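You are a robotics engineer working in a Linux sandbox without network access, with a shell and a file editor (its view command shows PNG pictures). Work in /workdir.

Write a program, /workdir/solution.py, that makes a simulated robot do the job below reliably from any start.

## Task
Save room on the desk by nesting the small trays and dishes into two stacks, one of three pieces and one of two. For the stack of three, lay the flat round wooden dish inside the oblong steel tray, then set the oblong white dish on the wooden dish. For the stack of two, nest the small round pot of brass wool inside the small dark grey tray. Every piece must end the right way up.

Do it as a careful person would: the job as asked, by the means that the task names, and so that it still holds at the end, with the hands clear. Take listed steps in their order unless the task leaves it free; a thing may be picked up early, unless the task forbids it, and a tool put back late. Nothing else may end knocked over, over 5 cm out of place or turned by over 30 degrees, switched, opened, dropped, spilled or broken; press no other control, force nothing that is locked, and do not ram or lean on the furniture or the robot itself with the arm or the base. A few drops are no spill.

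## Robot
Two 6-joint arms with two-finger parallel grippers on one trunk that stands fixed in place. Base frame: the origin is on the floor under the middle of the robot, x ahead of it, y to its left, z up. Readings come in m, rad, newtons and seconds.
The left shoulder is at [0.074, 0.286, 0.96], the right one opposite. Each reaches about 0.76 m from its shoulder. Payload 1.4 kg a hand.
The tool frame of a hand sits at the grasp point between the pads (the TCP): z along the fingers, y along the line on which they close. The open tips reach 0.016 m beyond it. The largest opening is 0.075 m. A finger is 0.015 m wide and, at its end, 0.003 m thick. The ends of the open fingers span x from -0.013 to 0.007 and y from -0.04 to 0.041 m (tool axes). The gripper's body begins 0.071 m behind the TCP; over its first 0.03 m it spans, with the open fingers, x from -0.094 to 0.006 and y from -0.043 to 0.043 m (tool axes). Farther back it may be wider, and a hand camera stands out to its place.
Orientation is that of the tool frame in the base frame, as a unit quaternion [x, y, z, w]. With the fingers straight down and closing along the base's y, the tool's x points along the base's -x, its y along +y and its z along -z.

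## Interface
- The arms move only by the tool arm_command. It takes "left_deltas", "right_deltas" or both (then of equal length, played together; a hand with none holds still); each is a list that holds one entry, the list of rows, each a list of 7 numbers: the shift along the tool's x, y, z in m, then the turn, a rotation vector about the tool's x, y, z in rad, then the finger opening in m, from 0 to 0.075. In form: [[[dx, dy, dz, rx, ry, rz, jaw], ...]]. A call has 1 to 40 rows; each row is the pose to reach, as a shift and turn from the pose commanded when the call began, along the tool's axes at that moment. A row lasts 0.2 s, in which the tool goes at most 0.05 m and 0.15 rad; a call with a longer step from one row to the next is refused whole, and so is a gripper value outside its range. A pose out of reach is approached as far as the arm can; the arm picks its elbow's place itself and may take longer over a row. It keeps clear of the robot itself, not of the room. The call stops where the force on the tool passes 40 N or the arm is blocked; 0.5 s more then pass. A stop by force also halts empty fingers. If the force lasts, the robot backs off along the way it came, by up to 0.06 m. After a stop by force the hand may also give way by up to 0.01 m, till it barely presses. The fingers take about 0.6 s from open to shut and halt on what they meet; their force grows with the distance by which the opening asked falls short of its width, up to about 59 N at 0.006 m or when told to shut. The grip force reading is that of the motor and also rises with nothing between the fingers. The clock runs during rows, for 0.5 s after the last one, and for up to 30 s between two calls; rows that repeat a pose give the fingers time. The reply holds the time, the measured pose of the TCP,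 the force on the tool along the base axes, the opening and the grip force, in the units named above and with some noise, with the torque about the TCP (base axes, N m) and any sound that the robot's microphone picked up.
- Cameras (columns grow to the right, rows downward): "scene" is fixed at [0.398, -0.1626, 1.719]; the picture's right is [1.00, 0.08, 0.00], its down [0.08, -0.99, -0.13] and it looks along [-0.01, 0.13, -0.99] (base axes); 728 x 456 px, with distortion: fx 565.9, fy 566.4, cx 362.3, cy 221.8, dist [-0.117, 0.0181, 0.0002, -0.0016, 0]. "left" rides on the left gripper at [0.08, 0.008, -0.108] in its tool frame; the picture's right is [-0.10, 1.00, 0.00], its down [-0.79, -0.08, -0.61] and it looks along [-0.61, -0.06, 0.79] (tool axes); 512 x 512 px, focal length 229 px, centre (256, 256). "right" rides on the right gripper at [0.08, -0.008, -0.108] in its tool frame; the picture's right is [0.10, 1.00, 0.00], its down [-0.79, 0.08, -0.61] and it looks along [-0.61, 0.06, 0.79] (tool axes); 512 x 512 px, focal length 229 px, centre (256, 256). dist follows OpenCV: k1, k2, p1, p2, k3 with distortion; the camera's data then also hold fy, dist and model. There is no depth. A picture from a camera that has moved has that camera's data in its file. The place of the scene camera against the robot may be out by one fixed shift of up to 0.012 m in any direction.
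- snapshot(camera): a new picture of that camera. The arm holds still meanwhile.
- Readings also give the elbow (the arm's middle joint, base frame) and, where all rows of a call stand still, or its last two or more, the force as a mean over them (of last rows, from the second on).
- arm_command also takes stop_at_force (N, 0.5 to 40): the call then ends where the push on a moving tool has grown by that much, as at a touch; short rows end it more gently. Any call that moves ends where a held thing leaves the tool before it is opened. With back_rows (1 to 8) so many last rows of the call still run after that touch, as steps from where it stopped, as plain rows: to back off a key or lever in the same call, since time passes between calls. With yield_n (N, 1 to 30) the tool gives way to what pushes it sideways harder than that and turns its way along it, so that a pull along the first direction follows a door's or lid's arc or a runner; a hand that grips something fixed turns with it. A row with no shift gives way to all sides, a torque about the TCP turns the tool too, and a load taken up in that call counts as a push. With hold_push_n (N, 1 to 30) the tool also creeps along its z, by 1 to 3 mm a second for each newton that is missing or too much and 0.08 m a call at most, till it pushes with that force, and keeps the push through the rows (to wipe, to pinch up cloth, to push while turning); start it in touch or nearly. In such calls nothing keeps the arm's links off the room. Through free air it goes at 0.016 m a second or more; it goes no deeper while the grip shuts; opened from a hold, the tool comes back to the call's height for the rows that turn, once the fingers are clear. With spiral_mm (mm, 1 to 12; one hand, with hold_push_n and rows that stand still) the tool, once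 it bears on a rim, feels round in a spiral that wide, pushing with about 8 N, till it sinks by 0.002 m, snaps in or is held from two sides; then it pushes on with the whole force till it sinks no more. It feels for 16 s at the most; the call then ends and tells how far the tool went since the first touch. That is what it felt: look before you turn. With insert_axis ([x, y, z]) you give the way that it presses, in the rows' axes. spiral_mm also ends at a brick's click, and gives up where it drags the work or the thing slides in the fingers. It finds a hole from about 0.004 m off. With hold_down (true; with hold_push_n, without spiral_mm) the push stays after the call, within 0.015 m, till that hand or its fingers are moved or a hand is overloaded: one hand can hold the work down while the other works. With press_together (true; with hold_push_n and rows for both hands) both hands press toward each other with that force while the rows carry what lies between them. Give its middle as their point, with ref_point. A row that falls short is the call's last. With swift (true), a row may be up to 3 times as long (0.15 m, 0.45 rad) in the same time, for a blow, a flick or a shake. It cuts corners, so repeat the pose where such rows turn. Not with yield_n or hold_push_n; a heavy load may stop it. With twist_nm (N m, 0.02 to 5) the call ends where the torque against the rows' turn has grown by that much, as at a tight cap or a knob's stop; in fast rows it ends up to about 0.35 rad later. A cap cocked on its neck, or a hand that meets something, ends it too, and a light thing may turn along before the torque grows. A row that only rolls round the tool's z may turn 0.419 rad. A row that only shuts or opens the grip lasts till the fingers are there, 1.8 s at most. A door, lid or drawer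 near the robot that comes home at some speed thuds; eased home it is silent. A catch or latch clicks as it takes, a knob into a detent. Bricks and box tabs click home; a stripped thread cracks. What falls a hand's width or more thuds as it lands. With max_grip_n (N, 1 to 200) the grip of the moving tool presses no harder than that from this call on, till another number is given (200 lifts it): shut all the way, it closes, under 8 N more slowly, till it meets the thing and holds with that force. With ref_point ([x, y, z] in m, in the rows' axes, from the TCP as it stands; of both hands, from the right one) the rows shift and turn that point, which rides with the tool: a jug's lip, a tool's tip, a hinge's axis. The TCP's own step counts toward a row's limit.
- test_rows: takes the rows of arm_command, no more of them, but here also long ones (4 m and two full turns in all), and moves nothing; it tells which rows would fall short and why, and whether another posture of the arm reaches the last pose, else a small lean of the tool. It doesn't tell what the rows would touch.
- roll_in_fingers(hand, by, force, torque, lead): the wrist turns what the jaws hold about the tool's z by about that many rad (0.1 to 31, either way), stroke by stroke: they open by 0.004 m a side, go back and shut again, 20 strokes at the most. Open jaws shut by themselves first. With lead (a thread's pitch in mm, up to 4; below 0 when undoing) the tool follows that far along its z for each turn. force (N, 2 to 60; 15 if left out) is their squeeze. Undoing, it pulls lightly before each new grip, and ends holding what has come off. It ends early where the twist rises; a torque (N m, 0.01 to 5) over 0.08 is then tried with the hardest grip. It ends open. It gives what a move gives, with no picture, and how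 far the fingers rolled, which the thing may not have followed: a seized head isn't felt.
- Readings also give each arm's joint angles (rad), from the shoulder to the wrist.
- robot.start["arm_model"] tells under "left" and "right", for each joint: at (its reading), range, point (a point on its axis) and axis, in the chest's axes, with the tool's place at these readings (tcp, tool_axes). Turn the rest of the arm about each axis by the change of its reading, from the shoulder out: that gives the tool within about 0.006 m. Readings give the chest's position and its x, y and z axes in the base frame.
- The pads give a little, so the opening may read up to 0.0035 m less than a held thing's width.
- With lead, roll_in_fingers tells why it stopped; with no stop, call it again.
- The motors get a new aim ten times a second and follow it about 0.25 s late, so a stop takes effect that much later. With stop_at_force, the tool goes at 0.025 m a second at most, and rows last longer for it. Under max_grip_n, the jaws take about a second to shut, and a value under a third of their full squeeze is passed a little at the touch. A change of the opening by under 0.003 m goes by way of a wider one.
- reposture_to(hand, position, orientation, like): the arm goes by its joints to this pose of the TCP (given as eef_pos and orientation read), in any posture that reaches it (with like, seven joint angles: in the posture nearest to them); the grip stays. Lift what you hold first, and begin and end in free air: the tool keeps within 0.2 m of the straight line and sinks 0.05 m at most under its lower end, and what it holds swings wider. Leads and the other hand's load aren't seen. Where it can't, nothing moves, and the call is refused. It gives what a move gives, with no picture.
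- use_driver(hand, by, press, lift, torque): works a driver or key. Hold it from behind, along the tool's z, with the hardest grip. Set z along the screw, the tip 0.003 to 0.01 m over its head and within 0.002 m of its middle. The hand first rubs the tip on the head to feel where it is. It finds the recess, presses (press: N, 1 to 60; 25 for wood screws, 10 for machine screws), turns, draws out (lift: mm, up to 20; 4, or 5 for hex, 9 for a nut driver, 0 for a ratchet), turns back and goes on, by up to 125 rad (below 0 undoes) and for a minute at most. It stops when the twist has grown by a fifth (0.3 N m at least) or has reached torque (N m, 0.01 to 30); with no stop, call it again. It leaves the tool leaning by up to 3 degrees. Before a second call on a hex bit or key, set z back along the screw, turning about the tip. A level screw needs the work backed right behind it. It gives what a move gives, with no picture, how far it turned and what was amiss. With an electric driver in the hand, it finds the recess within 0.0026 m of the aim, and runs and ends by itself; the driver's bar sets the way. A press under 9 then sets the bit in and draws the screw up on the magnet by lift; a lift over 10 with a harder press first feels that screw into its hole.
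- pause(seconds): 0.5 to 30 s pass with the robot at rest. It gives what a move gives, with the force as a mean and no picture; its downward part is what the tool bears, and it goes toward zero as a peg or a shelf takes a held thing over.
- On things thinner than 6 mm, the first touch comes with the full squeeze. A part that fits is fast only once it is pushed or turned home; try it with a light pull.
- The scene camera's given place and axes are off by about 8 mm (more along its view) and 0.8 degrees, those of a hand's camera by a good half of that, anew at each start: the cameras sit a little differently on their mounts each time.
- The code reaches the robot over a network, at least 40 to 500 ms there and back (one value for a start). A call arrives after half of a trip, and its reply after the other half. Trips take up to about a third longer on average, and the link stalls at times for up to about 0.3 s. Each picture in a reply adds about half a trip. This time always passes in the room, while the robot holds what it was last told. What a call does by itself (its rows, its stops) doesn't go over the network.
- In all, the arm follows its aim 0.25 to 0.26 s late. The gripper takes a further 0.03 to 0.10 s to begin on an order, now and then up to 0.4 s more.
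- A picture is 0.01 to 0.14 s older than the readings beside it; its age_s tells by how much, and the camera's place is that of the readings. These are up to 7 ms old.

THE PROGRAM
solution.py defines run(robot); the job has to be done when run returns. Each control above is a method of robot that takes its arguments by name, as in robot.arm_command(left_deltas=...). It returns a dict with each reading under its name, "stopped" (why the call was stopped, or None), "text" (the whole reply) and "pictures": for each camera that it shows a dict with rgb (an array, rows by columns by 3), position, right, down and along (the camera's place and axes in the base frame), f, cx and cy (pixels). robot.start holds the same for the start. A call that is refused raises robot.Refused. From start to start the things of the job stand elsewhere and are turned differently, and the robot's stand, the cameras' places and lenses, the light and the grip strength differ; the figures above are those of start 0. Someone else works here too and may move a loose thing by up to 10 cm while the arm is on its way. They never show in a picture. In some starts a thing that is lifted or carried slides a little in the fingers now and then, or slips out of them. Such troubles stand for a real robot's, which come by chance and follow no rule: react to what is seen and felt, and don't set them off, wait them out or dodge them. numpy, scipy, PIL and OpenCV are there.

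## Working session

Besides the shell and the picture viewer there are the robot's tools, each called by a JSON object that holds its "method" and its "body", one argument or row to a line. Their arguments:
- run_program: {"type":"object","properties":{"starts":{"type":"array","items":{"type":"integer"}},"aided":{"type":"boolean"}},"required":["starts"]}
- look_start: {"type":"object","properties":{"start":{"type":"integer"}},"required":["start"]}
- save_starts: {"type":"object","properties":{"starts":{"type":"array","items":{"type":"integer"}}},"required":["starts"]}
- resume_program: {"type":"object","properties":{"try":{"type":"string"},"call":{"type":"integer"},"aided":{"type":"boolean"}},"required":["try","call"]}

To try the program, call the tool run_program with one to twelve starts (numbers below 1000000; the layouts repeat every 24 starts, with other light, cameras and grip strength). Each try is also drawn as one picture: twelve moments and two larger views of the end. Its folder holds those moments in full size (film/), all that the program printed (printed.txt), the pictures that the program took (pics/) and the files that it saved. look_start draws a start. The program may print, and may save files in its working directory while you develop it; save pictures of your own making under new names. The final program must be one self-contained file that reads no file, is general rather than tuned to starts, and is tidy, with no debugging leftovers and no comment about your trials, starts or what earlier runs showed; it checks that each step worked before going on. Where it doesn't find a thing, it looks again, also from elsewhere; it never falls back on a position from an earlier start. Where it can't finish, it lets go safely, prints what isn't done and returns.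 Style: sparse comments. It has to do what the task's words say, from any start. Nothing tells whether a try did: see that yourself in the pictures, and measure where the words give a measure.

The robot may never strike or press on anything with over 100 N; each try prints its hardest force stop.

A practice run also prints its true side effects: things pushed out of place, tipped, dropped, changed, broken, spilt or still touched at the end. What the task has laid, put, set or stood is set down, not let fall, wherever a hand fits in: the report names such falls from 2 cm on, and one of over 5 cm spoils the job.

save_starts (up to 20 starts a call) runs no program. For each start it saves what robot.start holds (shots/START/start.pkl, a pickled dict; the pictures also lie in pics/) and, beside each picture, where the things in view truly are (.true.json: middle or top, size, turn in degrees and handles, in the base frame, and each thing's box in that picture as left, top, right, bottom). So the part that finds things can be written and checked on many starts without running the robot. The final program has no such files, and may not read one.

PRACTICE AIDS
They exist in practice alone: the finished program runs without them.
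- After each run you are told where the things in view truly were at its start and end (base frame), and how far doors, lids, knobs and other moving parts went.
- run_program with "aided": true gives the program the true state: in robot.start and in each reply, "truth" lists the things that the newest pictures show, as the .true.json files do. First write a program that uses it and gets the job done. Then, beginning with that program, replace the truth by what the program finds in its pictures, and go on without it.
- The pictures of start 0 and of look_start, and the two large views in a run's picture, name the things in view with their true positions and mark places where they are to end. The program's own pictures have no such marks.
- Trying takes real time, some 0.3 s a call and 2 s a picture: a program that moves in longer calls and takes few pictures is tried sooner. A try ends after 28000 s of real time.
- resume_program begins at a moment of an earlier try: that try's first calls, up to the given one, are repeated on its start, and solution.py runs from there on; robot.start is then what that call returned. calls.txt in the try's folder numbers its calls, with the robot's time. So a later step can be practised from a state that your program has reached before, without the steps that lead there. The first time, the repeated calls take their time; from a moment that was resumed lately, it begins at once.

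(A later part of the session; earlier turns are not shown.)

{"method": "run_program", "body": {
  "starts": [3000,3001,3002,3003,3004,3005,3006,3007,3008,3009,3010,3011],
  "aided": false
}}

```text
start 3000: the program ran to its end; ended at 196 s after 102 calls; force stops 0; side effects: none; picture: runs/038_start3000/film.png
truly, at the start (base frame, m): small wooden dish middle [0.66, -0.237, 0.753], turned 16.0 degrees; steel rod tray middle [0.462, 0.105, 0.76], turned -138.0 degrees; weighing dish middle [0.334, -0.001, 0.757], turned -131.0 degrees; brass wool tip cleaner middle [0.468, -0.173, 0.76], turned -21.0 degrees; small grey tray middle [0.593, -0.11, 0.757], turned -142.0 degrees; small copper square middle [0.449, 0.279, 0.764], turned -37.0 degrees; solder wire reel middle [0.315, 0.322, 0.764], turned -45.0 degrees; heatproof tile middle [0.449, 0.279, 0.756], turned -45.0 degrees; rechargeable battery middle [0.141, 0.283, 0.757], turned -45.0 degrees; rechargeable battery middle [0.177, 0.318, 0.757], turned -45.0 degrees; mobile phone middle [0.633, 0.088, 0.754], turned -52.0 degrees; soldering iron lead middle [0.294, 0.443, 0.757]; soldering iron middle [0.468, 0.487, 0.788], turned -45.0 degrees; soldering iron rest middle [0.449, 0.47, 0.772], turned -45.0 degrees; photos disc middle [0.704, -0.018, 0.756], turned -25.0 degrees; photos disc holder middle [0.704, -0.018, 0.754], turned -38.0 degrees
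truly, at the end (base frame, m): steel rod tray middle [0.462, 0.105, 0.76], turned -138.0 degrees; weighing dish middle [0.47, 0.106, 0.771], turned 43.0 degrees; brass wool tip cleaner middle [0.592, -0.11, 0.764], turned -15.0 degrees; small grey tray middle [0.59, -0.112, 0.757], turned -136.0 degrees; soldering iron lead middle [0.294, 0.443, 0.757]; solder wire reel middle [0.315, 0.322, 0.764], turned -45.0 degrees; soldering heat dial middle [0.359, 0.563, 0.79], turned to 0.0 degrees (shut 0.0, open 240.0); soldering station switch middle [0.4, 0.535, 0.786], turned to -11.0 degrees (shut -11.0, open 11.0); soldering iron middle [0.468, 0.487, 0.788], turned -45.0 degrees; soldering iron rest middle [0.449, 0.47, 0.772], turned -45.0 degrees; rechargeable battery middle [0.177, 0.318, 0.757], turned -45.0 degrees; soldering station middle [0.421, 0.605, 0.797], turned -45.0 degrees; small copper square middle [0.449, 0.279, 0.764], turned -37.0 degrees; rechargeable battery middle [0.141, 0.283, 0.757], turned -45.0 degrees; heatproof tile middle [0.449, 0.279, 0.756], turned -45.0 degrees; soldering station plug middle [0.511, 0.709, 0.842], turned -45.0 degrees
truly, parts that move: soldering heat dial turns from 0 (shut) to 240 (open) degrees: 0 at the start, 0 to 0 on the way, 0 at the end; soldering station switch turns from -11 (shut) to 11 (open) degrees: -11 at the start, -11 to -11 on the way, -11 at the end
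Both stacks are done.

start 3001: the program ran to its end; ended at 184 s after 98 calls; force stops 0; side effects: none; picture: runs/038_start3001/film.png
truly, at the start (base frame, m): small wooden dish middle [0.503, -0.225, 0.753], turned 167.0 degrees; steel rod tray middle [0.486, 0.09, 0.76], turned -139.0 degrees; weighing dish middle [0.296, 0.142, 0.757], turned -5.0 degrees; brass wool tip cleaner middle [0.338, -0.057, 0.76], turned -119.0 degrees; small grey tray middle [0.589, -0.107, 0.757], turned -158.0 degrees; small copper square middle [0.449, 0.279, 0.764], turned -37.0 degrees; heatproof tile middle [0.449, 0.279, 0.756], turned -45.0 degrees; solder wire reel middle [0.315, 0.322, 0.764], turned -45.0 degrees; rechargeable battery middle [0.177, 0.318, 0.757], turned -45.0 degrees; mobile phone middle [0.633, 0.088, 0.754], turned -52.0 degrees; soldering iron lead middle [0.294, 0.443, 0.757]; photos disc middle [0.704, -0.018, 0.756], turned -25.0 degrees; soldering iron middle [0.468, 0.487, 0.788], turned -45.0 degrees; photos disc holder middle [0.704, -0.018, 0.754], turned -38.0 degrees
truly, at the end (base frame, m): steel rod tray middle [0.485, 0.09, 0.76], turned -139.0 degrees; weighing dish middle [0.489, 0.092, 0.771], turned 41.0 degrees; brass wool tip cleaner middle [0.588, -0.109, 0.764], turned -170.0 degrees; small grey tray middle [0.589, -0.107, 0.757], turned -158.0 degrees; soldering iron lead middle [0.294, 0.443, 0.757]; soldering heat dial middle [0.359, 0.563, 0.79], turned to 0.0 degrees (shut 0.0, open 240.0); soldering station switch middle [0.4, 0.535, 0.786], turned to -11.0 degrees (shut -11.0, open 11.0); solder wire reel middle [0.315, 0.322, 0.764], turned -45.0 degrees; soldering iron middle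 [0.468, 0.487, 0.788], turned -45.0 degrees; rechargeable battery middle [0.177, 0.318, 0.757], turned -45.0 degrees; soldering iron rest middle [0.449, 0.47, 0.772], turned -45.0 degrees; soldering station middle [0.421, 0.605, 0.797], turned -45.0 degrees; small copper square middle [0.449, 0.279, 0.764], turned -37.0 degrees; heatproof tile middle [0.449, 0.279, 0.756], turned -45.0 degrees; soldering station plug middle [0.511, 0.709, 0.842], turned -45.0 degrees; soldering station cord middle [0.51, 0.667, 0.768]
truly, parts that move: soldering heat dial turns from 0 (shut) to 240 (open) degrees: 0 at the start, 0 to 0 on the way, 0 at the end; soldering station switch turns from -11 (shut) to 11 (open) degrees: -11 at the start, -11 to -11 on the way, -11 at the end
Both stacks are done.

start 3002: the program ran to its end; ended at 162 s after 94 calls; force stops 0; side effects: none; picture: runs/038_start3002/film.png
truly, at the start (base frame, m): small wooden dish middle [0.578, -0.295, 0.753], turned -143.0 degrees; steel rod tray middle [0.45, 0.078, 0.76], turned 41.0 degrees; weighing dish middle [0.308, -0.039, 0.757], turned -26.0 degrees; brass wool tip cleaner middle [0.481, -0.181, 0.76], turned -168.0 degrees; small grey tray middle [0.566, -0.088, 0.757], turned -147.0 degrees; rechargeable battery middle [0.141, 0.283, 0.757], turned -45.0 degrees; solder wire reel middle [0.315, 0.322, 0.764], turned -45.0 degrees; rechargeable battery middle [0.177, 0.318, 0.757], turned -45.0 degrees; small copper square middle [0.449, 0.279, 0.764], turned -37.0 degrees; heatproof tile middle [0.449, 0.279, 0.756], turned -45.0 degrees; mobile phone middle [0.633, 0.088, 0.754], turned -52.0 degrees; soldering iron lead middle [0.294, 0.443, 0.757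]
truly, at the end (base frame, m): steel rod tray middle [0.454, 0.074, 0.76], turned 41.0 degrees; weighing dish middle [0.457, 0.079, 0.772], turned 41.0 degrees; brass wool tip cleaner middle [0.565, -0.09, 0.764], turned 169.0 degrees; small grey tray middle [0.566, -0.088, 0.757], turned -147.0 degrees; soldering iron lead middle [0.294, 0.443, 0.757]; solder wire reel middle [0.315, 0.322, 0.764], turned -45.0 degrees; soldering iron middle [0.468, 0.487, 0.788], turned -45.0 degrees; soldering heat dial middle [0.359, 0.563, 0.79], turned to 0.0 degrees (shut 0.0, open 240.0); soldering station switch middle [0.4, 0.535, 0.786], turned to -11.0 degrees (shut -11.0, open 11.0); soldering iron rest middle [0.449, 0.47, 0.772], turned -45.0 degrees; rechargeable battery middle [0.177, 0.318, 0.757], turned -45.0 degrees; soldering station middle [0.421, 0.605, 0.797], turned -45.0 degrees; small copper square middle [0.449, 0.279, 0.764], turned -37.0 degrees; heatproof tile middle [0.449, 0.279, 0.756], turned -45.0 degrees; soldering station plug middle [0.511, 0.709, 0.842], turned -45.0 degrees; battery charger middle [0.612, 0.428, 0.763], turned -45.0 degrees
truly, parts that move: soldering heat dial turns from 0 (shut) to 240 (open) degrees: 0 at the start, 0 to 0 on the way, 0 at the end; soldering station switch turns from -11 (shut) to 11 (open) degrees: -11 at the start, -11 to -11 on the way, -11 at the end
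Both stacks are done.

start 3003: the program ran to its end; ended at 172 s after 102 calls; force stops 0; side effects: none; picture: runs/038_start3003/film.png
truly, at the start (base frame, m): small wooden dish middle [0.527, -0.228, 0.753], turned -22.0 degrees; steel rod tray middle [0.417, 0.092, 0.76], turned -45.0 degrees; weighing dish middle [0.312, 0.063, 0.757], turned 137.0 degrees; brass wool tip cleaner middle [0.4, -0.144, 0.76], turned -75.0 degrees; small grey tray middle [0.595, -0.132, 0.757], turned -47.0 degrees; small copper square middle [0.414, 0.315, 0.764], turned -37.0 degrees; heatproof tile middle [0.414, 0.315, 0.756], turned -45.0 degrees; mobile phone middle [0.598, 0.124, 0.754], turned -52.0 degrees; solder wire reel middle [0.279, 0.357, 0.764], turned -45.0 degrees; photos disc middle [0.668, 0.018, 0.756], turned -25.0 degrees; photos disc holder middle [0.668, 0.018, 0.754], turned -38.0 degrees
truly, at the end (base frame, m): steel rod tray middle [0.416, 0.093, 0.76], turned -45.0 degrees; weighing dish middle [0.42, 0.09, 0.771], turned 135.0 degrees; brass wool tip cleaner middle [0.595, -0.132, 0.764], turned -83.0 degrees; small grey tray middle [0.595, -0.132, 0.757], turned -47.0 degrees; solder wire reel middle [0.279, 0.357, 0.764], turned -45.0 degrees; soldering iron lead middle [0.258, 0.478, 0.757]; soldering iron middle [0.433, 0.522, 0.788], turned -45.0 degrees; soldering station switch middle [0.365, 0.57, 0.786], turned to -11.0 degrees (shut -11.0, open 11.0); soldering heat dial middle [0.324, 0.598, 0.79], turned to 0.0 degrees (shut 0.0, open 240.0); soldering iron rest middle [0.414, 0.506, 0.772], turned -45.0 degrees; small copper square middle [0.414, 0.315, 0.764], turned -37.0 degrees; rechargeable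 battery middle [0.141, 0.353, 0.757], turned -45.0 degrees; heatproof tile middle [0.414, 0.315, 0.756], turned -45.0 degrees; soldering station middle [0.385, 0.64, 0.797], turned -45.0 degrees; battery charger middle [0.576, 0.463, 0.763], turned -45.0 degrees; soldering station plug middle [0.476, 0.745, 0.842], turned -45.0 degrees
truly, parts that move: soldering station switch turns from -11 (shut) to 11 (open) degrees: -11 at the start, -11 to -11 on the way, -11 at the end; soldering heat dial turns from 0 (shut) to 240 (open) degrees: 0 at the start, 0 to 0 on the way, 0 at the end
Both stacks are done.

start 3004: the program ran to its end; ended at 166 s after 96 calls; force stops 0; side effects: none; picture: runs/038_start3004/film.png
truly, at the start (base frame, m): small wooden dish middle [0.67, -0.202, 0.753], turned -106.0 degrees; steel rod tray middle [0.532, 0.054, 0.76], turned 145.0 degrees; weighing dish middle [0.332, 0.075, 0.757], turned -144.0 degrees; brass wool tip cleaner middle [0.462, -0.093, 0.76], turned 35.0 degrees; small grey tray middle [0.606, -0.111, 0.757], turned 166.0 degrees; rechargeable battery middle [0.177, 0.247, 0.757], turned -45.0 degrees; rechargeable battery middle [0.212, 0.283, 0.757], turned -45.0 degrees; solder wire reel middle [0.385, 0.322, 0.764], turned -45.0 degrees; rechargeable battery middle [0.248, 0.318, 0.757], turned -45.0 degrees; small copper square middle [0.52, 0.279, 0.764], turned -37.0 degrees; heatproof tile middle [0.52, 0.279, 0.756], turned -45.0 degrees; soldering iron lead middle [0.364, 0.443, 0.757]; mobile phone middle [0.704, 0.088, 0.754], turned -52.0 degrees; soldering iron middle [0.539, 0.487, 0.788], turned -45.0 degrees
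truly, at the end (base frame, m): steel rod tray middle [0.532, 0.053, 0.76], turned 145.0 degrees; weighing dish middle [0.537, 0.051, 0.771], turned 145.0 degrees; brass wool tip cleaner middle [0.606, -0.11, 0.764], turned 41.0 degrees; small grey tray middle [0.606, -0.111, 0.757], turned 166.0 degrees; soldering iron lead middle [0.364, 0.443, 0.757]; solder wire reel middle [0.385, 0.322, 0.764], turned -45.0 degrees; rechargeable battery middle [0.248, 0.318, 0.757], turned -45.0 degrees; soldering heat dial middle [0.43, 0.563, 0.79], turned to 0.0 degrees (shut 0.0, open 240.0); rechargeable battery middle [0.212, 0.283, 0.757], turned -45.0 degrees; soldering station switch middle [0.471, 0.535, 0.786], turned to -11.0 degrees (shut -11.0, open 11.0); soldering iron middle [0.539, 0.487, 0.788], turned -45.0 degrees; rechargeable battery middle [0.177, 0.247, 0.757], turned -45.0 degrees; soldering iron rest middle [0.52, 0.47, 0.772], turned -45.0 degrees; soldering station middle [0.491, 0.605, 0.797], turned -45.0 degrees; small copper square middle [0.52, 0.279, 0.764], turned -37.0 degrees; heatproof tile middle [0.52, 0.279, 0.756], turned -45.0 degrees
truly, parts that move: soldering heat dial turns from 0 (shut) to 240 (open) degrees: 0 at the start, 0 to 0 on the way, 0 at the end; soldering station switch turns from -11 (shut) to 11 (open) degrees: -11 at the start, -11 to -11 on the way, -11 at the end
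Both stacks are done.

start 3005: the program ran to its end; ended at 179 s after 98 calls; force stops 0; side effects: none; picture: runs/038_start3005/film.png
truly, at the start (base frame, m): small wooden dish middle [0.578, -0.24, 0.753], turned -175.0 degrees; steel rod tray middle [0.453, 0.127, 0.76], turned -45.0 degrees; weighing dish middle [0.285, 0.083, 0.757], turned 91.0 degrees; brass wool tip cleaner middle [0.496, -0.116, 0.76], turned -57.0 degrees; small grey tray middle [0.552, -0.009, 0.757], turned -18.0 degrees; small copper square middle [0.449, 0.35, 0.764], turned -37.0 degrees; heatproof tile middle [0.449, 0.35, 0.756], turned -45.0 degrees; solder wire reel middle [0.315, 0.392, 0.764], turned -45.0 degrees; mobile phone middle [0.633, 0.159, 0.754], turned -52.0 degrees; rechargeable battery middle [0.177, 0.389, 0.757], turned -45.0 degrees; photos disc middle [0.704, 0.053, 0.756], turned -25.0 degrees; photos disc holder middle [0.704, 0.053, 0.754], turned -38.0 degrees
truly, at the end (base frame, m): steel rod tray middle [0.457, 0.132, 0.76], turned -45.0 degrees; weighing dish middle [0.457, 0.125, 0.771], turned 135.0 degrees; brass wool tip cleaner middle [0.552, -0.01, 0.764], turned -34.0 degrees; small grey tray middle [0.552, -0.009, 0.757], turned -18.0 degrees; solder wire reel middle [0.315, 0.392, 0.764], turned -45.0 degrees; soldering iron lead middle [0.294, 0.513, 0.757]; rechargeable battery middle [0.177, 0.389, 0.757], turned -45.0 degrees; soldering iron middle [0.468, 0.557, 0.788], turned -45.0 degrees; small copper square middle [0.449, 0.35, 0.764], turned -37.0 degrees; heatproof tile middle [0.449, 0.35, 0.756], turned -45.0 degrees; soldering station switch middle [0.4, 0.605, 0.786], turned to -11.0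 degrees (shut -11.0, open 11.0); soldering iron rest middle [0.449, 0.541, 0.772], turned -45.0 degrees; soldering station middle [0.421, 0.675, 0.797], turned -45.0 degrees; battery charger middle [0.612, 0.499, 0.763], turned -45.0 degrees; battery charger plug middle [0.653, 0.639, 0.842], turned -45.0 degrees; soldering station plug middle [0.511, 0.78, 0.842], turned -45.0 degrees
truly, parts that move: soldering station switch turns from -11 (shut) to 11 (open) degrees: -11 at the start, -11 to -11 on the way, -11 at the end; soldering heat dial turns from 0 (shut) to 240 (open) degrees: 0 at the start, 0 to 0 on the way, 0 at the end
Both stacks are done.

start 3006: the program ran to its end; ended at 171 s after 97 calls; force stops 0; side effects: none; picture: runs/038_start3006/film.png
truly, at the start (base frame, m): small wooden dish middle [0.604, -0.16, 0.753], turned -88.0 degrees; steel rod tray middle [0.559, 0.092, 0.76], turned -45.0 degrees; weighing dish middle [0.407, 0.197, 0.757], turned -145.0 degrees; brass wool tip cleaner middle [0.501, -0.013, 0.76], turned 134.0 degrees; small grey tray middle [0.686, -0.049, 0.757], turned -45.0 degrees; rechargeable battery middle [0.212, 0.283, 0.757], turned -45.0 degrees; rechargeable battery middle [0.248, 0.318, 0.757], turned -45.0 degrees; rechargeable battery middle [0.283, 0.353, 0.757], turned -45.0 degrees; solder wire reel middle [0.421, 0.357, 0.764], turned -45.0 degrees; small copper square middle [0.555, 0.315, 0.764], turned -37.0 degrees; heatproof tile middle [0.555, 0.315, 0.756], turned -45.0 degrees; soldering iron lead middle [0.4, 0.478, 0.757]
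truly, at the end (base frame, m): steel rod tray middle [0.555, 0.089, 0.76], turned -45.0 degrees; weighing dish middle [0.561, 0.089, 0.771], turned 135.0 degrees; brass wool tip cleaner middle [0.688, -0.049, 0.764], turned 123.0 degrees; small grey tray middle [0.686, -0.049, 0.757], turned -45.0 degrees; rechargeable battery middle [0.283, 0.353, 0.757], turned -45.0 degrees; rechargeable battery middle [0.248, 0.318, 0.757], turned -45.0 degrees; solder wire reel middle [0.421, 0.357, 0.764], turned -45.0 degrees; rechargeable battery middle [0.212, 0.283, 0.757], turned -45.0 degrees; small copper square middle [0.555, 0.315, 0.764], turned -37.0 degrees; heatproof tile middle [0.555, 0.315, 0.756], turned -45.0 degrees
truly, parts that move: soldering heat dial turns from 0 (shut) to 240 (open) degrees: 0 at the start, 0 to 0 on the way, 0 at the end; soldering station switch turns from -11 (shut) to 11 (open) degrees: -11 at the start, -11 to -11 on the way, -11 at the end
Both stacks are done.

start 3007: the program ran to its end; ended at 192 s after 110 calls; force stops 0; side effects: none; picture: runs/038_start3007/film.png
truly, at the start (base frame, m): small wooden dish middle [0.601, -0.232, 0.753], turned 72.0 degrees; steel rod tray middle [0.48, 0.067, 0.76], turned 153.0 degrees; weighing dish middle [0.327, 0.116, 0.757], turned -153.0 degrees; brass wool tip cleaner middle [0.502, -0.177, 0.76], turned 21.0 degrees; small grey tray middle [0.607, -0.061, 0.757], turned -74.0 degrees; rechargeable battery middle [0.177, 0.247, 0.757], turned -45.0 degrees; rechargeable battery middle [0.212, 0.283, 0.757], turned -45.0 degrees; solder wire reel middle [0.385, 0.322, 0.764], turned -45.0 degrees; rechargeable battery middle [0.248, 0.318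, 0.757], turned -45.0 degrees; small copper square middle [0.52, 0.279, 0.764], turned -37.0 degrees; heatproof tile middle [0.52, 0.279, 0.756], turned -45.0 degrees; soldering iron lead middle [0.364, 0.443, 0.757]
truly, at the end (base frame, m): steel rod tray middle [0.48, 0.067, 0.76], turned 153.0 degrees; weighing dish middle [0.479, 0.066, 0.771], turned 153.0 degrees; brass wool tip cleaner middle [0.603, -0.061, 0.764], turned 45.0 degrees; small grey tray middle [0.607, -0.061, 0.757], turned -74.0 degrees; soldering iron lead middle [0.364, 0.443, 0.757]; rechargeable battery middle [0.248, 0.318, 0.757], turned -45.0 degrees; solder wire reel middle [0.385, 0.322, 0.764], turned -45.0 degrees; soldering heat dial middle [0.43, 0.563, 0.79], turned to 0.0 degrees (shut 0.0, open 240.0); rechargeable battery middle [0.212, 0.283, 0.757], turned -45.0 degrees; soldering station switch middle [0.471, 0.535, 0.786], turned to -11.0 degrees (shut -11.0, open 11.0); soldering iron middle [0.539, 0.487, 0.788], turned -45.0 degrees; rechargeable battery middle [0.177, 0.247, 0.757], turned -45.0 degrees; soldering iron rest middle [0.52, 0.47, 0.772], turned -45.0 degrees; soldering station middle [0.491, 0.605, 0.797], turned -45.0 degrees; small copper square middle [0.52, 0.279, 0.764], turned -37.0 degrees; heatproof tile middle [0.52, 0.279, 0.756], turned -45.0 degrees
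truly, parts that move: soldering heat dial turns from 0 (shut) to 240 (open) degrees: 0 at the start, 0 to 0 on the way, 0 at the end; soldering station switch turns from -11 (shut) to 11 (open) degrees: -11 at the start, -11 to -11 on the way, -11 at the end
Setback: the white dish does not sit well.
Both stacks are done.

start 3008: the program ran to its end; ended at 182 s after 102 calls; force stops 0; side effects: none; picture: runs/038_start3008/film.png
truly, at the start (base frame, m): small wooden dish middle [0.598, -0.205, 0.753], turned -125.0 degrees; steel rod tray middle [0.396, 0.082, 0.76], turned 152.0 degrees; weighing dish middle [0.243, 0.048, 0.757], turned 119.0 degrees; brass wool tip cleaner middle [0.362, -0.076, 0.76], turned -157.0 degrees; small grey tray middle [0.531, -0.103, 0.757], turned 20.0 degrees; small copper square middle [0.414, 0.315, 0.764], turned -37.0 degrees; heatproof tile middle [0.414, 0.315, 0.756], turned -45.0 degrees; mobile phone middle [0.598, 0.124, 0.754], turned -52.0 degrees; solder wire reel middle [0.279, 0.357, 0.764], turned -45.0 degrees; photos disc middle [0.668, 0.018, 0.756], turned -25.0 degrees; photos disc holder middle [0.668, 0.018, 0.754], turned -38.0 degrees; soldering iron lead middle [0.258, 0.478, 0.757]
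truly, at the end (base frame, m): steel rod tray middle [0.398, 0.086, 0.76], turned 152.0 degrees; weighing dish middle [0.402, 0.08, 0.771], turned 153.0 degrees; brass wool tip cleaner middle [0.532, -0.104, 0.764], turned -126.0 degrees; small grey tray middle [0.531, -0.103, 0.757], turned 20.0 degrees; solder wire reel middle [0.279, 0.357, 0.764], turned -45.0 degrees; soldering iron middle [0.433, 0.522, 0.788], turned -45.0 degrees; soldering iron lead middle [0.258, 0.478, 0.757]; soldering station switch middle [0.365, 0.57, 0.786], turned to -11.0 degrees (shut -11.0, open 11.0); soldering heat dial middle [0.324, 0.598, 0.79], turned to 0.0 degrees (shut 0.0, open 240.0); small copper square middle [0.414, 0.315, 0.764], turned -37.0 degrees; soldering iron rest middle [0.414, 0.506, 0.772], turned -45.0 degrees; heatproof tile middle [0.414, 0.315, 0.756], turned -45.0 degrees; soldering station middle [0.385, 0.64, 0.797], turned -45.0 degrees; battery charger middle [0.576, 0.463, 0.763], turned -45.0 degrees; battery charger cord middle [0.618, 0.558, 0.768]; phone charging pad middle [0.679, 0.368, 0.754], turned -45.0 degrees
truly, parts that move: soldering station switch turns from -11 (shut) to 11 (open) degrees: -11 at the start, -11 to -11 on the way, -11 at the end; soldering heat dial turns from 0 (shut) to 240 (open) degrees: 0 at the start, 0 to 0 on the way, 0 at the end
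Both stacks are done.

start 3009: the program ran to its end; ended at 180 s after 106 calls; force stops 0; side effects: none; picture: runs/038_start3009/film.png
truly, at the start (base frame, m): small wooden dish middle [0.581, -0.202, 0.753], turned 9.0 degrees; steel rod tray middle [0.488, 0.092, 0.76], turned -45.0 degrees; weighing dish middle [0.374, 0.03, 0.757], turned -129.0 degrees; brass wool tip cleaner middle [0.511, -0.11, 0.76], turned -93.0 degrees; small grey tray middle [0.621, -0.079, 0.757], turned -33.0 degrees; rechargeable battery middle [0.177, 0.318, 0.757], turned -45.0 degrees; rechargeable battery middle [0.212, 0.353, 0.757], turned -45.0 degrees; solder wire reel middle [0.35, 0.357, 0.764], turned -45.0 degrees; small copper square middle [0.484, 0.315, 0.764], turned -37.0 degrees; heatproof tile middle [0.484, 0.315, 0.756], turned -45.0 degrees
truly, at the end (base frame, m): steel rod tray middle [0.489, 0.093, 0.76], turned -45.0 degrees; weighing dish middle [0.492, 0.09, 0.771], turned -45.0 degrees; brass wool tip cleaner middle [0.625, -0.077, 0.764], turned -95.0 degrees; small grey tray middle [0.621, -0.079, 0.757], turned -33.0 degrees; solder wire reel middle [0.35, 0.357, 0.764], turned -45.0 degrees; soldering iron lead middle [0.329, 0.478, 0.757]; rechargeable battery middle [0.212, 0.353, 0.757], turned -45.0 degrees; soldering iron middle [0.503, 0.522, 0.788], turned -45.0 degrees; rechargeable battery middle [0.177, 0.318, 0.757], turned -45.0 degrees; soldering station switch middle [0.436, 0.57, 0.786], turned to -11.0 degrees (shut -11.0, open 11.0); small copper square middle [0.484, 0.315, 0.764], turned -37.0 degrees; soldering iron rest middle [0.484, 0.506, 0.772], turned -45.0 degrees; heatproof tile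 middle [0.484, 0.315, 0.756], turned -45.0 degrees; soldering station middle [0.456, 0.64, 0.797], turned -45.0 degrees; battery charger middle [0.647, 0.463, 0.763], turned -45.0 degrees; soldering station plug middle [0.547, 0.745, 0.842], turned -45.0 degrees
truly, parts that move: soldering station switch turns from -11 (shut) to 11 (open) degrees: -11 at the start, -11 to -11 on the way, -11 at the end; soldering heat dial turns from 0 (shut) to 240 (open) degrees: 0 at the start, 0 to 0 on the way, 0 at the end
Both stacks are done.

start 3010: the program ran to its end; ended at 224 s after 110 calls; force stops 0; side effects: none; picture: runs/038_start3010/film.png
truly, at the start (base frame, m): small wooden dish middle [0.581, -0.162, 0.753], turned 93.0 degrees; steel rod tray middle [0.434, 0.031, 0.76], turned -131.0 degrees; weighing dish middle [0.262, 0.122, 0.757], turned 63.0 degrees; brass wool tip cleaner middle [0.493, -0.073, 0.76], turned 95.0 degrees; small grey tray middle [0.588, -0.027, 0.757], turned 145.0 degrees; small copper square middle [0.449, 0.35, 0.764], turned -37.0 degrees; heatproof tile middle [0.449, 0.35, 0.756], turned -45.0 degrees; solder wire reel middle [0.315, 0.393, 0.764], turned -45.0 degrees; mobile phone middle [0.633, 0.159, 0.754], turned -52.0 degrees; photos disc middle [0.704, 0.053, 0.756], turned -25.0 degrees; photos disc holder middle [0.704, 0.053, 0.754], turned -38.0 degrees
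truly, at the end (base frame, m): small wooden dish middle [0.434, 0.032, 0.758], turned 76.0 degrees; steel rod tray middle [0.434, 0.031, 0.76], turned -131.0 degrees; weighing dish middle [0.437, 0.035, 0.771], turned 49.0 degrees; brass wool tip cleaner middle [0.589, -0.027, 0.764], turned 94.0 degrees; small grey tray middle [0.588, -0.027, 0.757], turned 145.0 degrees; solder wire reel middle [0.315, 0.393, 0.764], turned -45.0 degrees; soldering iron lead middle [0.293, 0.514, 0.757]; rechargeable battery middle [0.177, 0.389, 0.757], turned -45.0 degrees; soldering iron middle [0.468, 0.558, 0.788], turned -45.0 degrees; small copper square middle [0.449, 0.35, 0.764], turned -37.0 degrees; heatproof tile middle [0.449, 0.35, 0.756], turned -45.0 degrees; soldering iron rest middle [0.449, 0.541, 0.772], turned -45.0 degrees; soldering station middle [0.42, 0.675, 0.797], turned -45.0 degrees; battery charger middle [0.611, 0.499, 0.763], turned -45.0 degrees; battery charger plug middle [0.652, 0.639, 0.842], turned -45.0 degrees; soldering station plug middle [0.511, 0.78, 0.842], turned -45.0 degrees
truly, parts that move: soldering station switch turns from -11 (shut) to 11 (open) degrees: -11 at the start, -11 to -11 on the way, -11 at the end; soldering heat dial turns from 0 (shut) to 240 (open) degrees: 0 at the start, 0 to 0 on the way, 0 at the end
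Both stacks are done.

start 3011: the program ran to its end; ended at 163 s after 96 calls; force stops 0; side effects: none; picture: runs/038_start3011/film.png
truly, at the start (base frame, m): small wooden dish middle [0.598, -0.23, 0.753], turned -57.0 degrees; steel rod tray middle [0.445, 0.12, 0.76], turned -44.0 degrees; weighing dish middle [0.284, 0.109, 0.757], turned -38.0 degrees; brass wool tip cleaner middle [0.544, -0.151, 0.76], turned -45.0 degrees; small grey tray middle [0.572, -0.039, 0.757], turned 145.0 degrees; rechargeable battery middle [0.177, 0.318, 0.757], turned -45.0 degrees; solder wire reel middle [0.35, 0.357, 0.764], turned -45.0 degrees; rechargeable battery middle [0.212, 0.353, 0.757], turned -45.0 degrees; small copper square middle [0.484, 0.315, 0.764], turned -37.0 degrees; heatproof tile middle [0.484, 0.315, 0.756], turned -45.0 degrees; soldering iron lead middle [0.329, 0.478, 0.757]; mobile phone middle [0.668, 0.124, 0.754], turned -52.0 degrees
truly, at the end (base frame, m): steel rod tray middle [0.446, 0.12, 0.76], turned -44.0 degrees; weighing dish middle [0.447, 0.118, 0.771], turned -44.0 degrees; brass wool tip cleaner middle [0.571, -0.039, 0.764], turned -36.0 degrees; small grey tray middle [0.572, -0.039, 0.757], turned 145.0 degrees; soldering iron lead middle [0.329, 0.478, 0.757]; solder wire reel middle [0.35, 0.357, 0.764], turned -45.0 degrees; rechargeable battery middle [0.212, 0.353, 0.757], turned -45.0 degrees; soldering heat dial middle [0.395, 0.598, 0.79], turned to 0.0 degrees (shut 0.0, open 240.0); soldering iron middle [0.503, 0.522, 0.788], turned -45.0 degrees; soldering station switch middle [0.436, 0.57, 0.786], turned to -11.0 degrees (shut -11.0, open 11.0); rechargeable battery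 middle [0.177, 0.318, 0.757], turned -45.0 degrees; soldering iron rest middle [0.484, 0.506, 0.772], turned -45.0 degrees; small copper square middle [0.484, 0.315, 0.764], turned -37.0 degrees; heatproof tile middle [0.484, 0.315, 0.756], turned -45.0 degrees; soldering station middle [0.456, 0.64, 0.797], turned -45.0 degrees; battery charger middle [0.647, 0.463, 0.763], turned -45.0 degrees
truly, parts that move: soldering heat dial turns from 0 (shut) to 240 (open) degrees: 0 at the start, 0 to 0 on the way, 0 at the end; soldering station switch turns from -11 (shut) to 11 (open) degrees: -11 at the start, -11 to -11 on the way, -11 at the end
Both stacks are done.
```

```bash
cd /workdir && ls && cat build.sh && cat sm.sh tl.sh && ./sm.sh 038_start3007 | head -60
```

```text
build.sh
exp
parts
parts_ctx2
parts_ctx3
parts_ctx4
parts_ctx5
parts_ctx6
parts_ctx7
parts_v0
pics
runs
shots
sm.sh
solution.py
start0
tl.sh
tools_sheet.py
viz
vs.py
#!/bin/sh
cd /workdir
cat parts/p*.py "$@" > solution.py
python -c "import ast;ast.parse(open('solution.py').read())"
#!/bin/sh
# summary of runs
for d in runs/$1*; do echo "== ${d#runs/}"; grep -E "SEEK|PLAN|SEATED|PRINT|MOVED|STOP|Trace|Error|NOTE" $d/say.txt | awk '/PLAN/{k=$3$4$5$6; if(k==last)next; last=k} / SEATED/{if($3==ls){print; ls=""} else ls=$3; next} {print}' | sed -E 's/ family [0-9]//; s/  */ /g; s/ cost / c/; s/PLAN //; s/SEATED/S/; s/ yaw [-0-9.]*//; s/\) \([^)]*\) true/) true/; s/\.0([,)])/\1/g; s/ tilt / t/g; s/PRINT //' | cut -c1-120 | head -${N:-24} | tr '\n' ';' ; echo; done
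#!/bin/sh
# tl.sh run from to
awk -v a=${2:-0} -v b=${3:-9999} '($1+0>=a && $1+0<=b) || $1 !~ /^[0-9]+$/' $(ls -d runs/$1* | tail -1)/say.txt | sed "s/'name': '[a-z ]*', //g; s/'size': \[[^]]*\], //g; s/, 'box': \[[^]]*\]//g; s/'//g; s/foot_top_z/z/g; s/centre: //g" | cut -c1-${W:-210}
== 038_start3007
 4 wood right t22 c1.16; 33 S wood (0.5,0.9,4.9) (-1.5,1.3) ; 36 white left t8 c0.39; 70 UNS white (6.6,1.8,15.5) (-1,-1.2) ; 70 Setback: the white dish does not sit well.; 72 white left t15 c0.55; 76 S white (4.3,1.6,15.3) (-4.1,-0.5) ; 78 pot right t34 c1.81;108 S pot (1.1,3.3,4.2) (-0.7,-0.3) ;110 Both stacks are done.;
```

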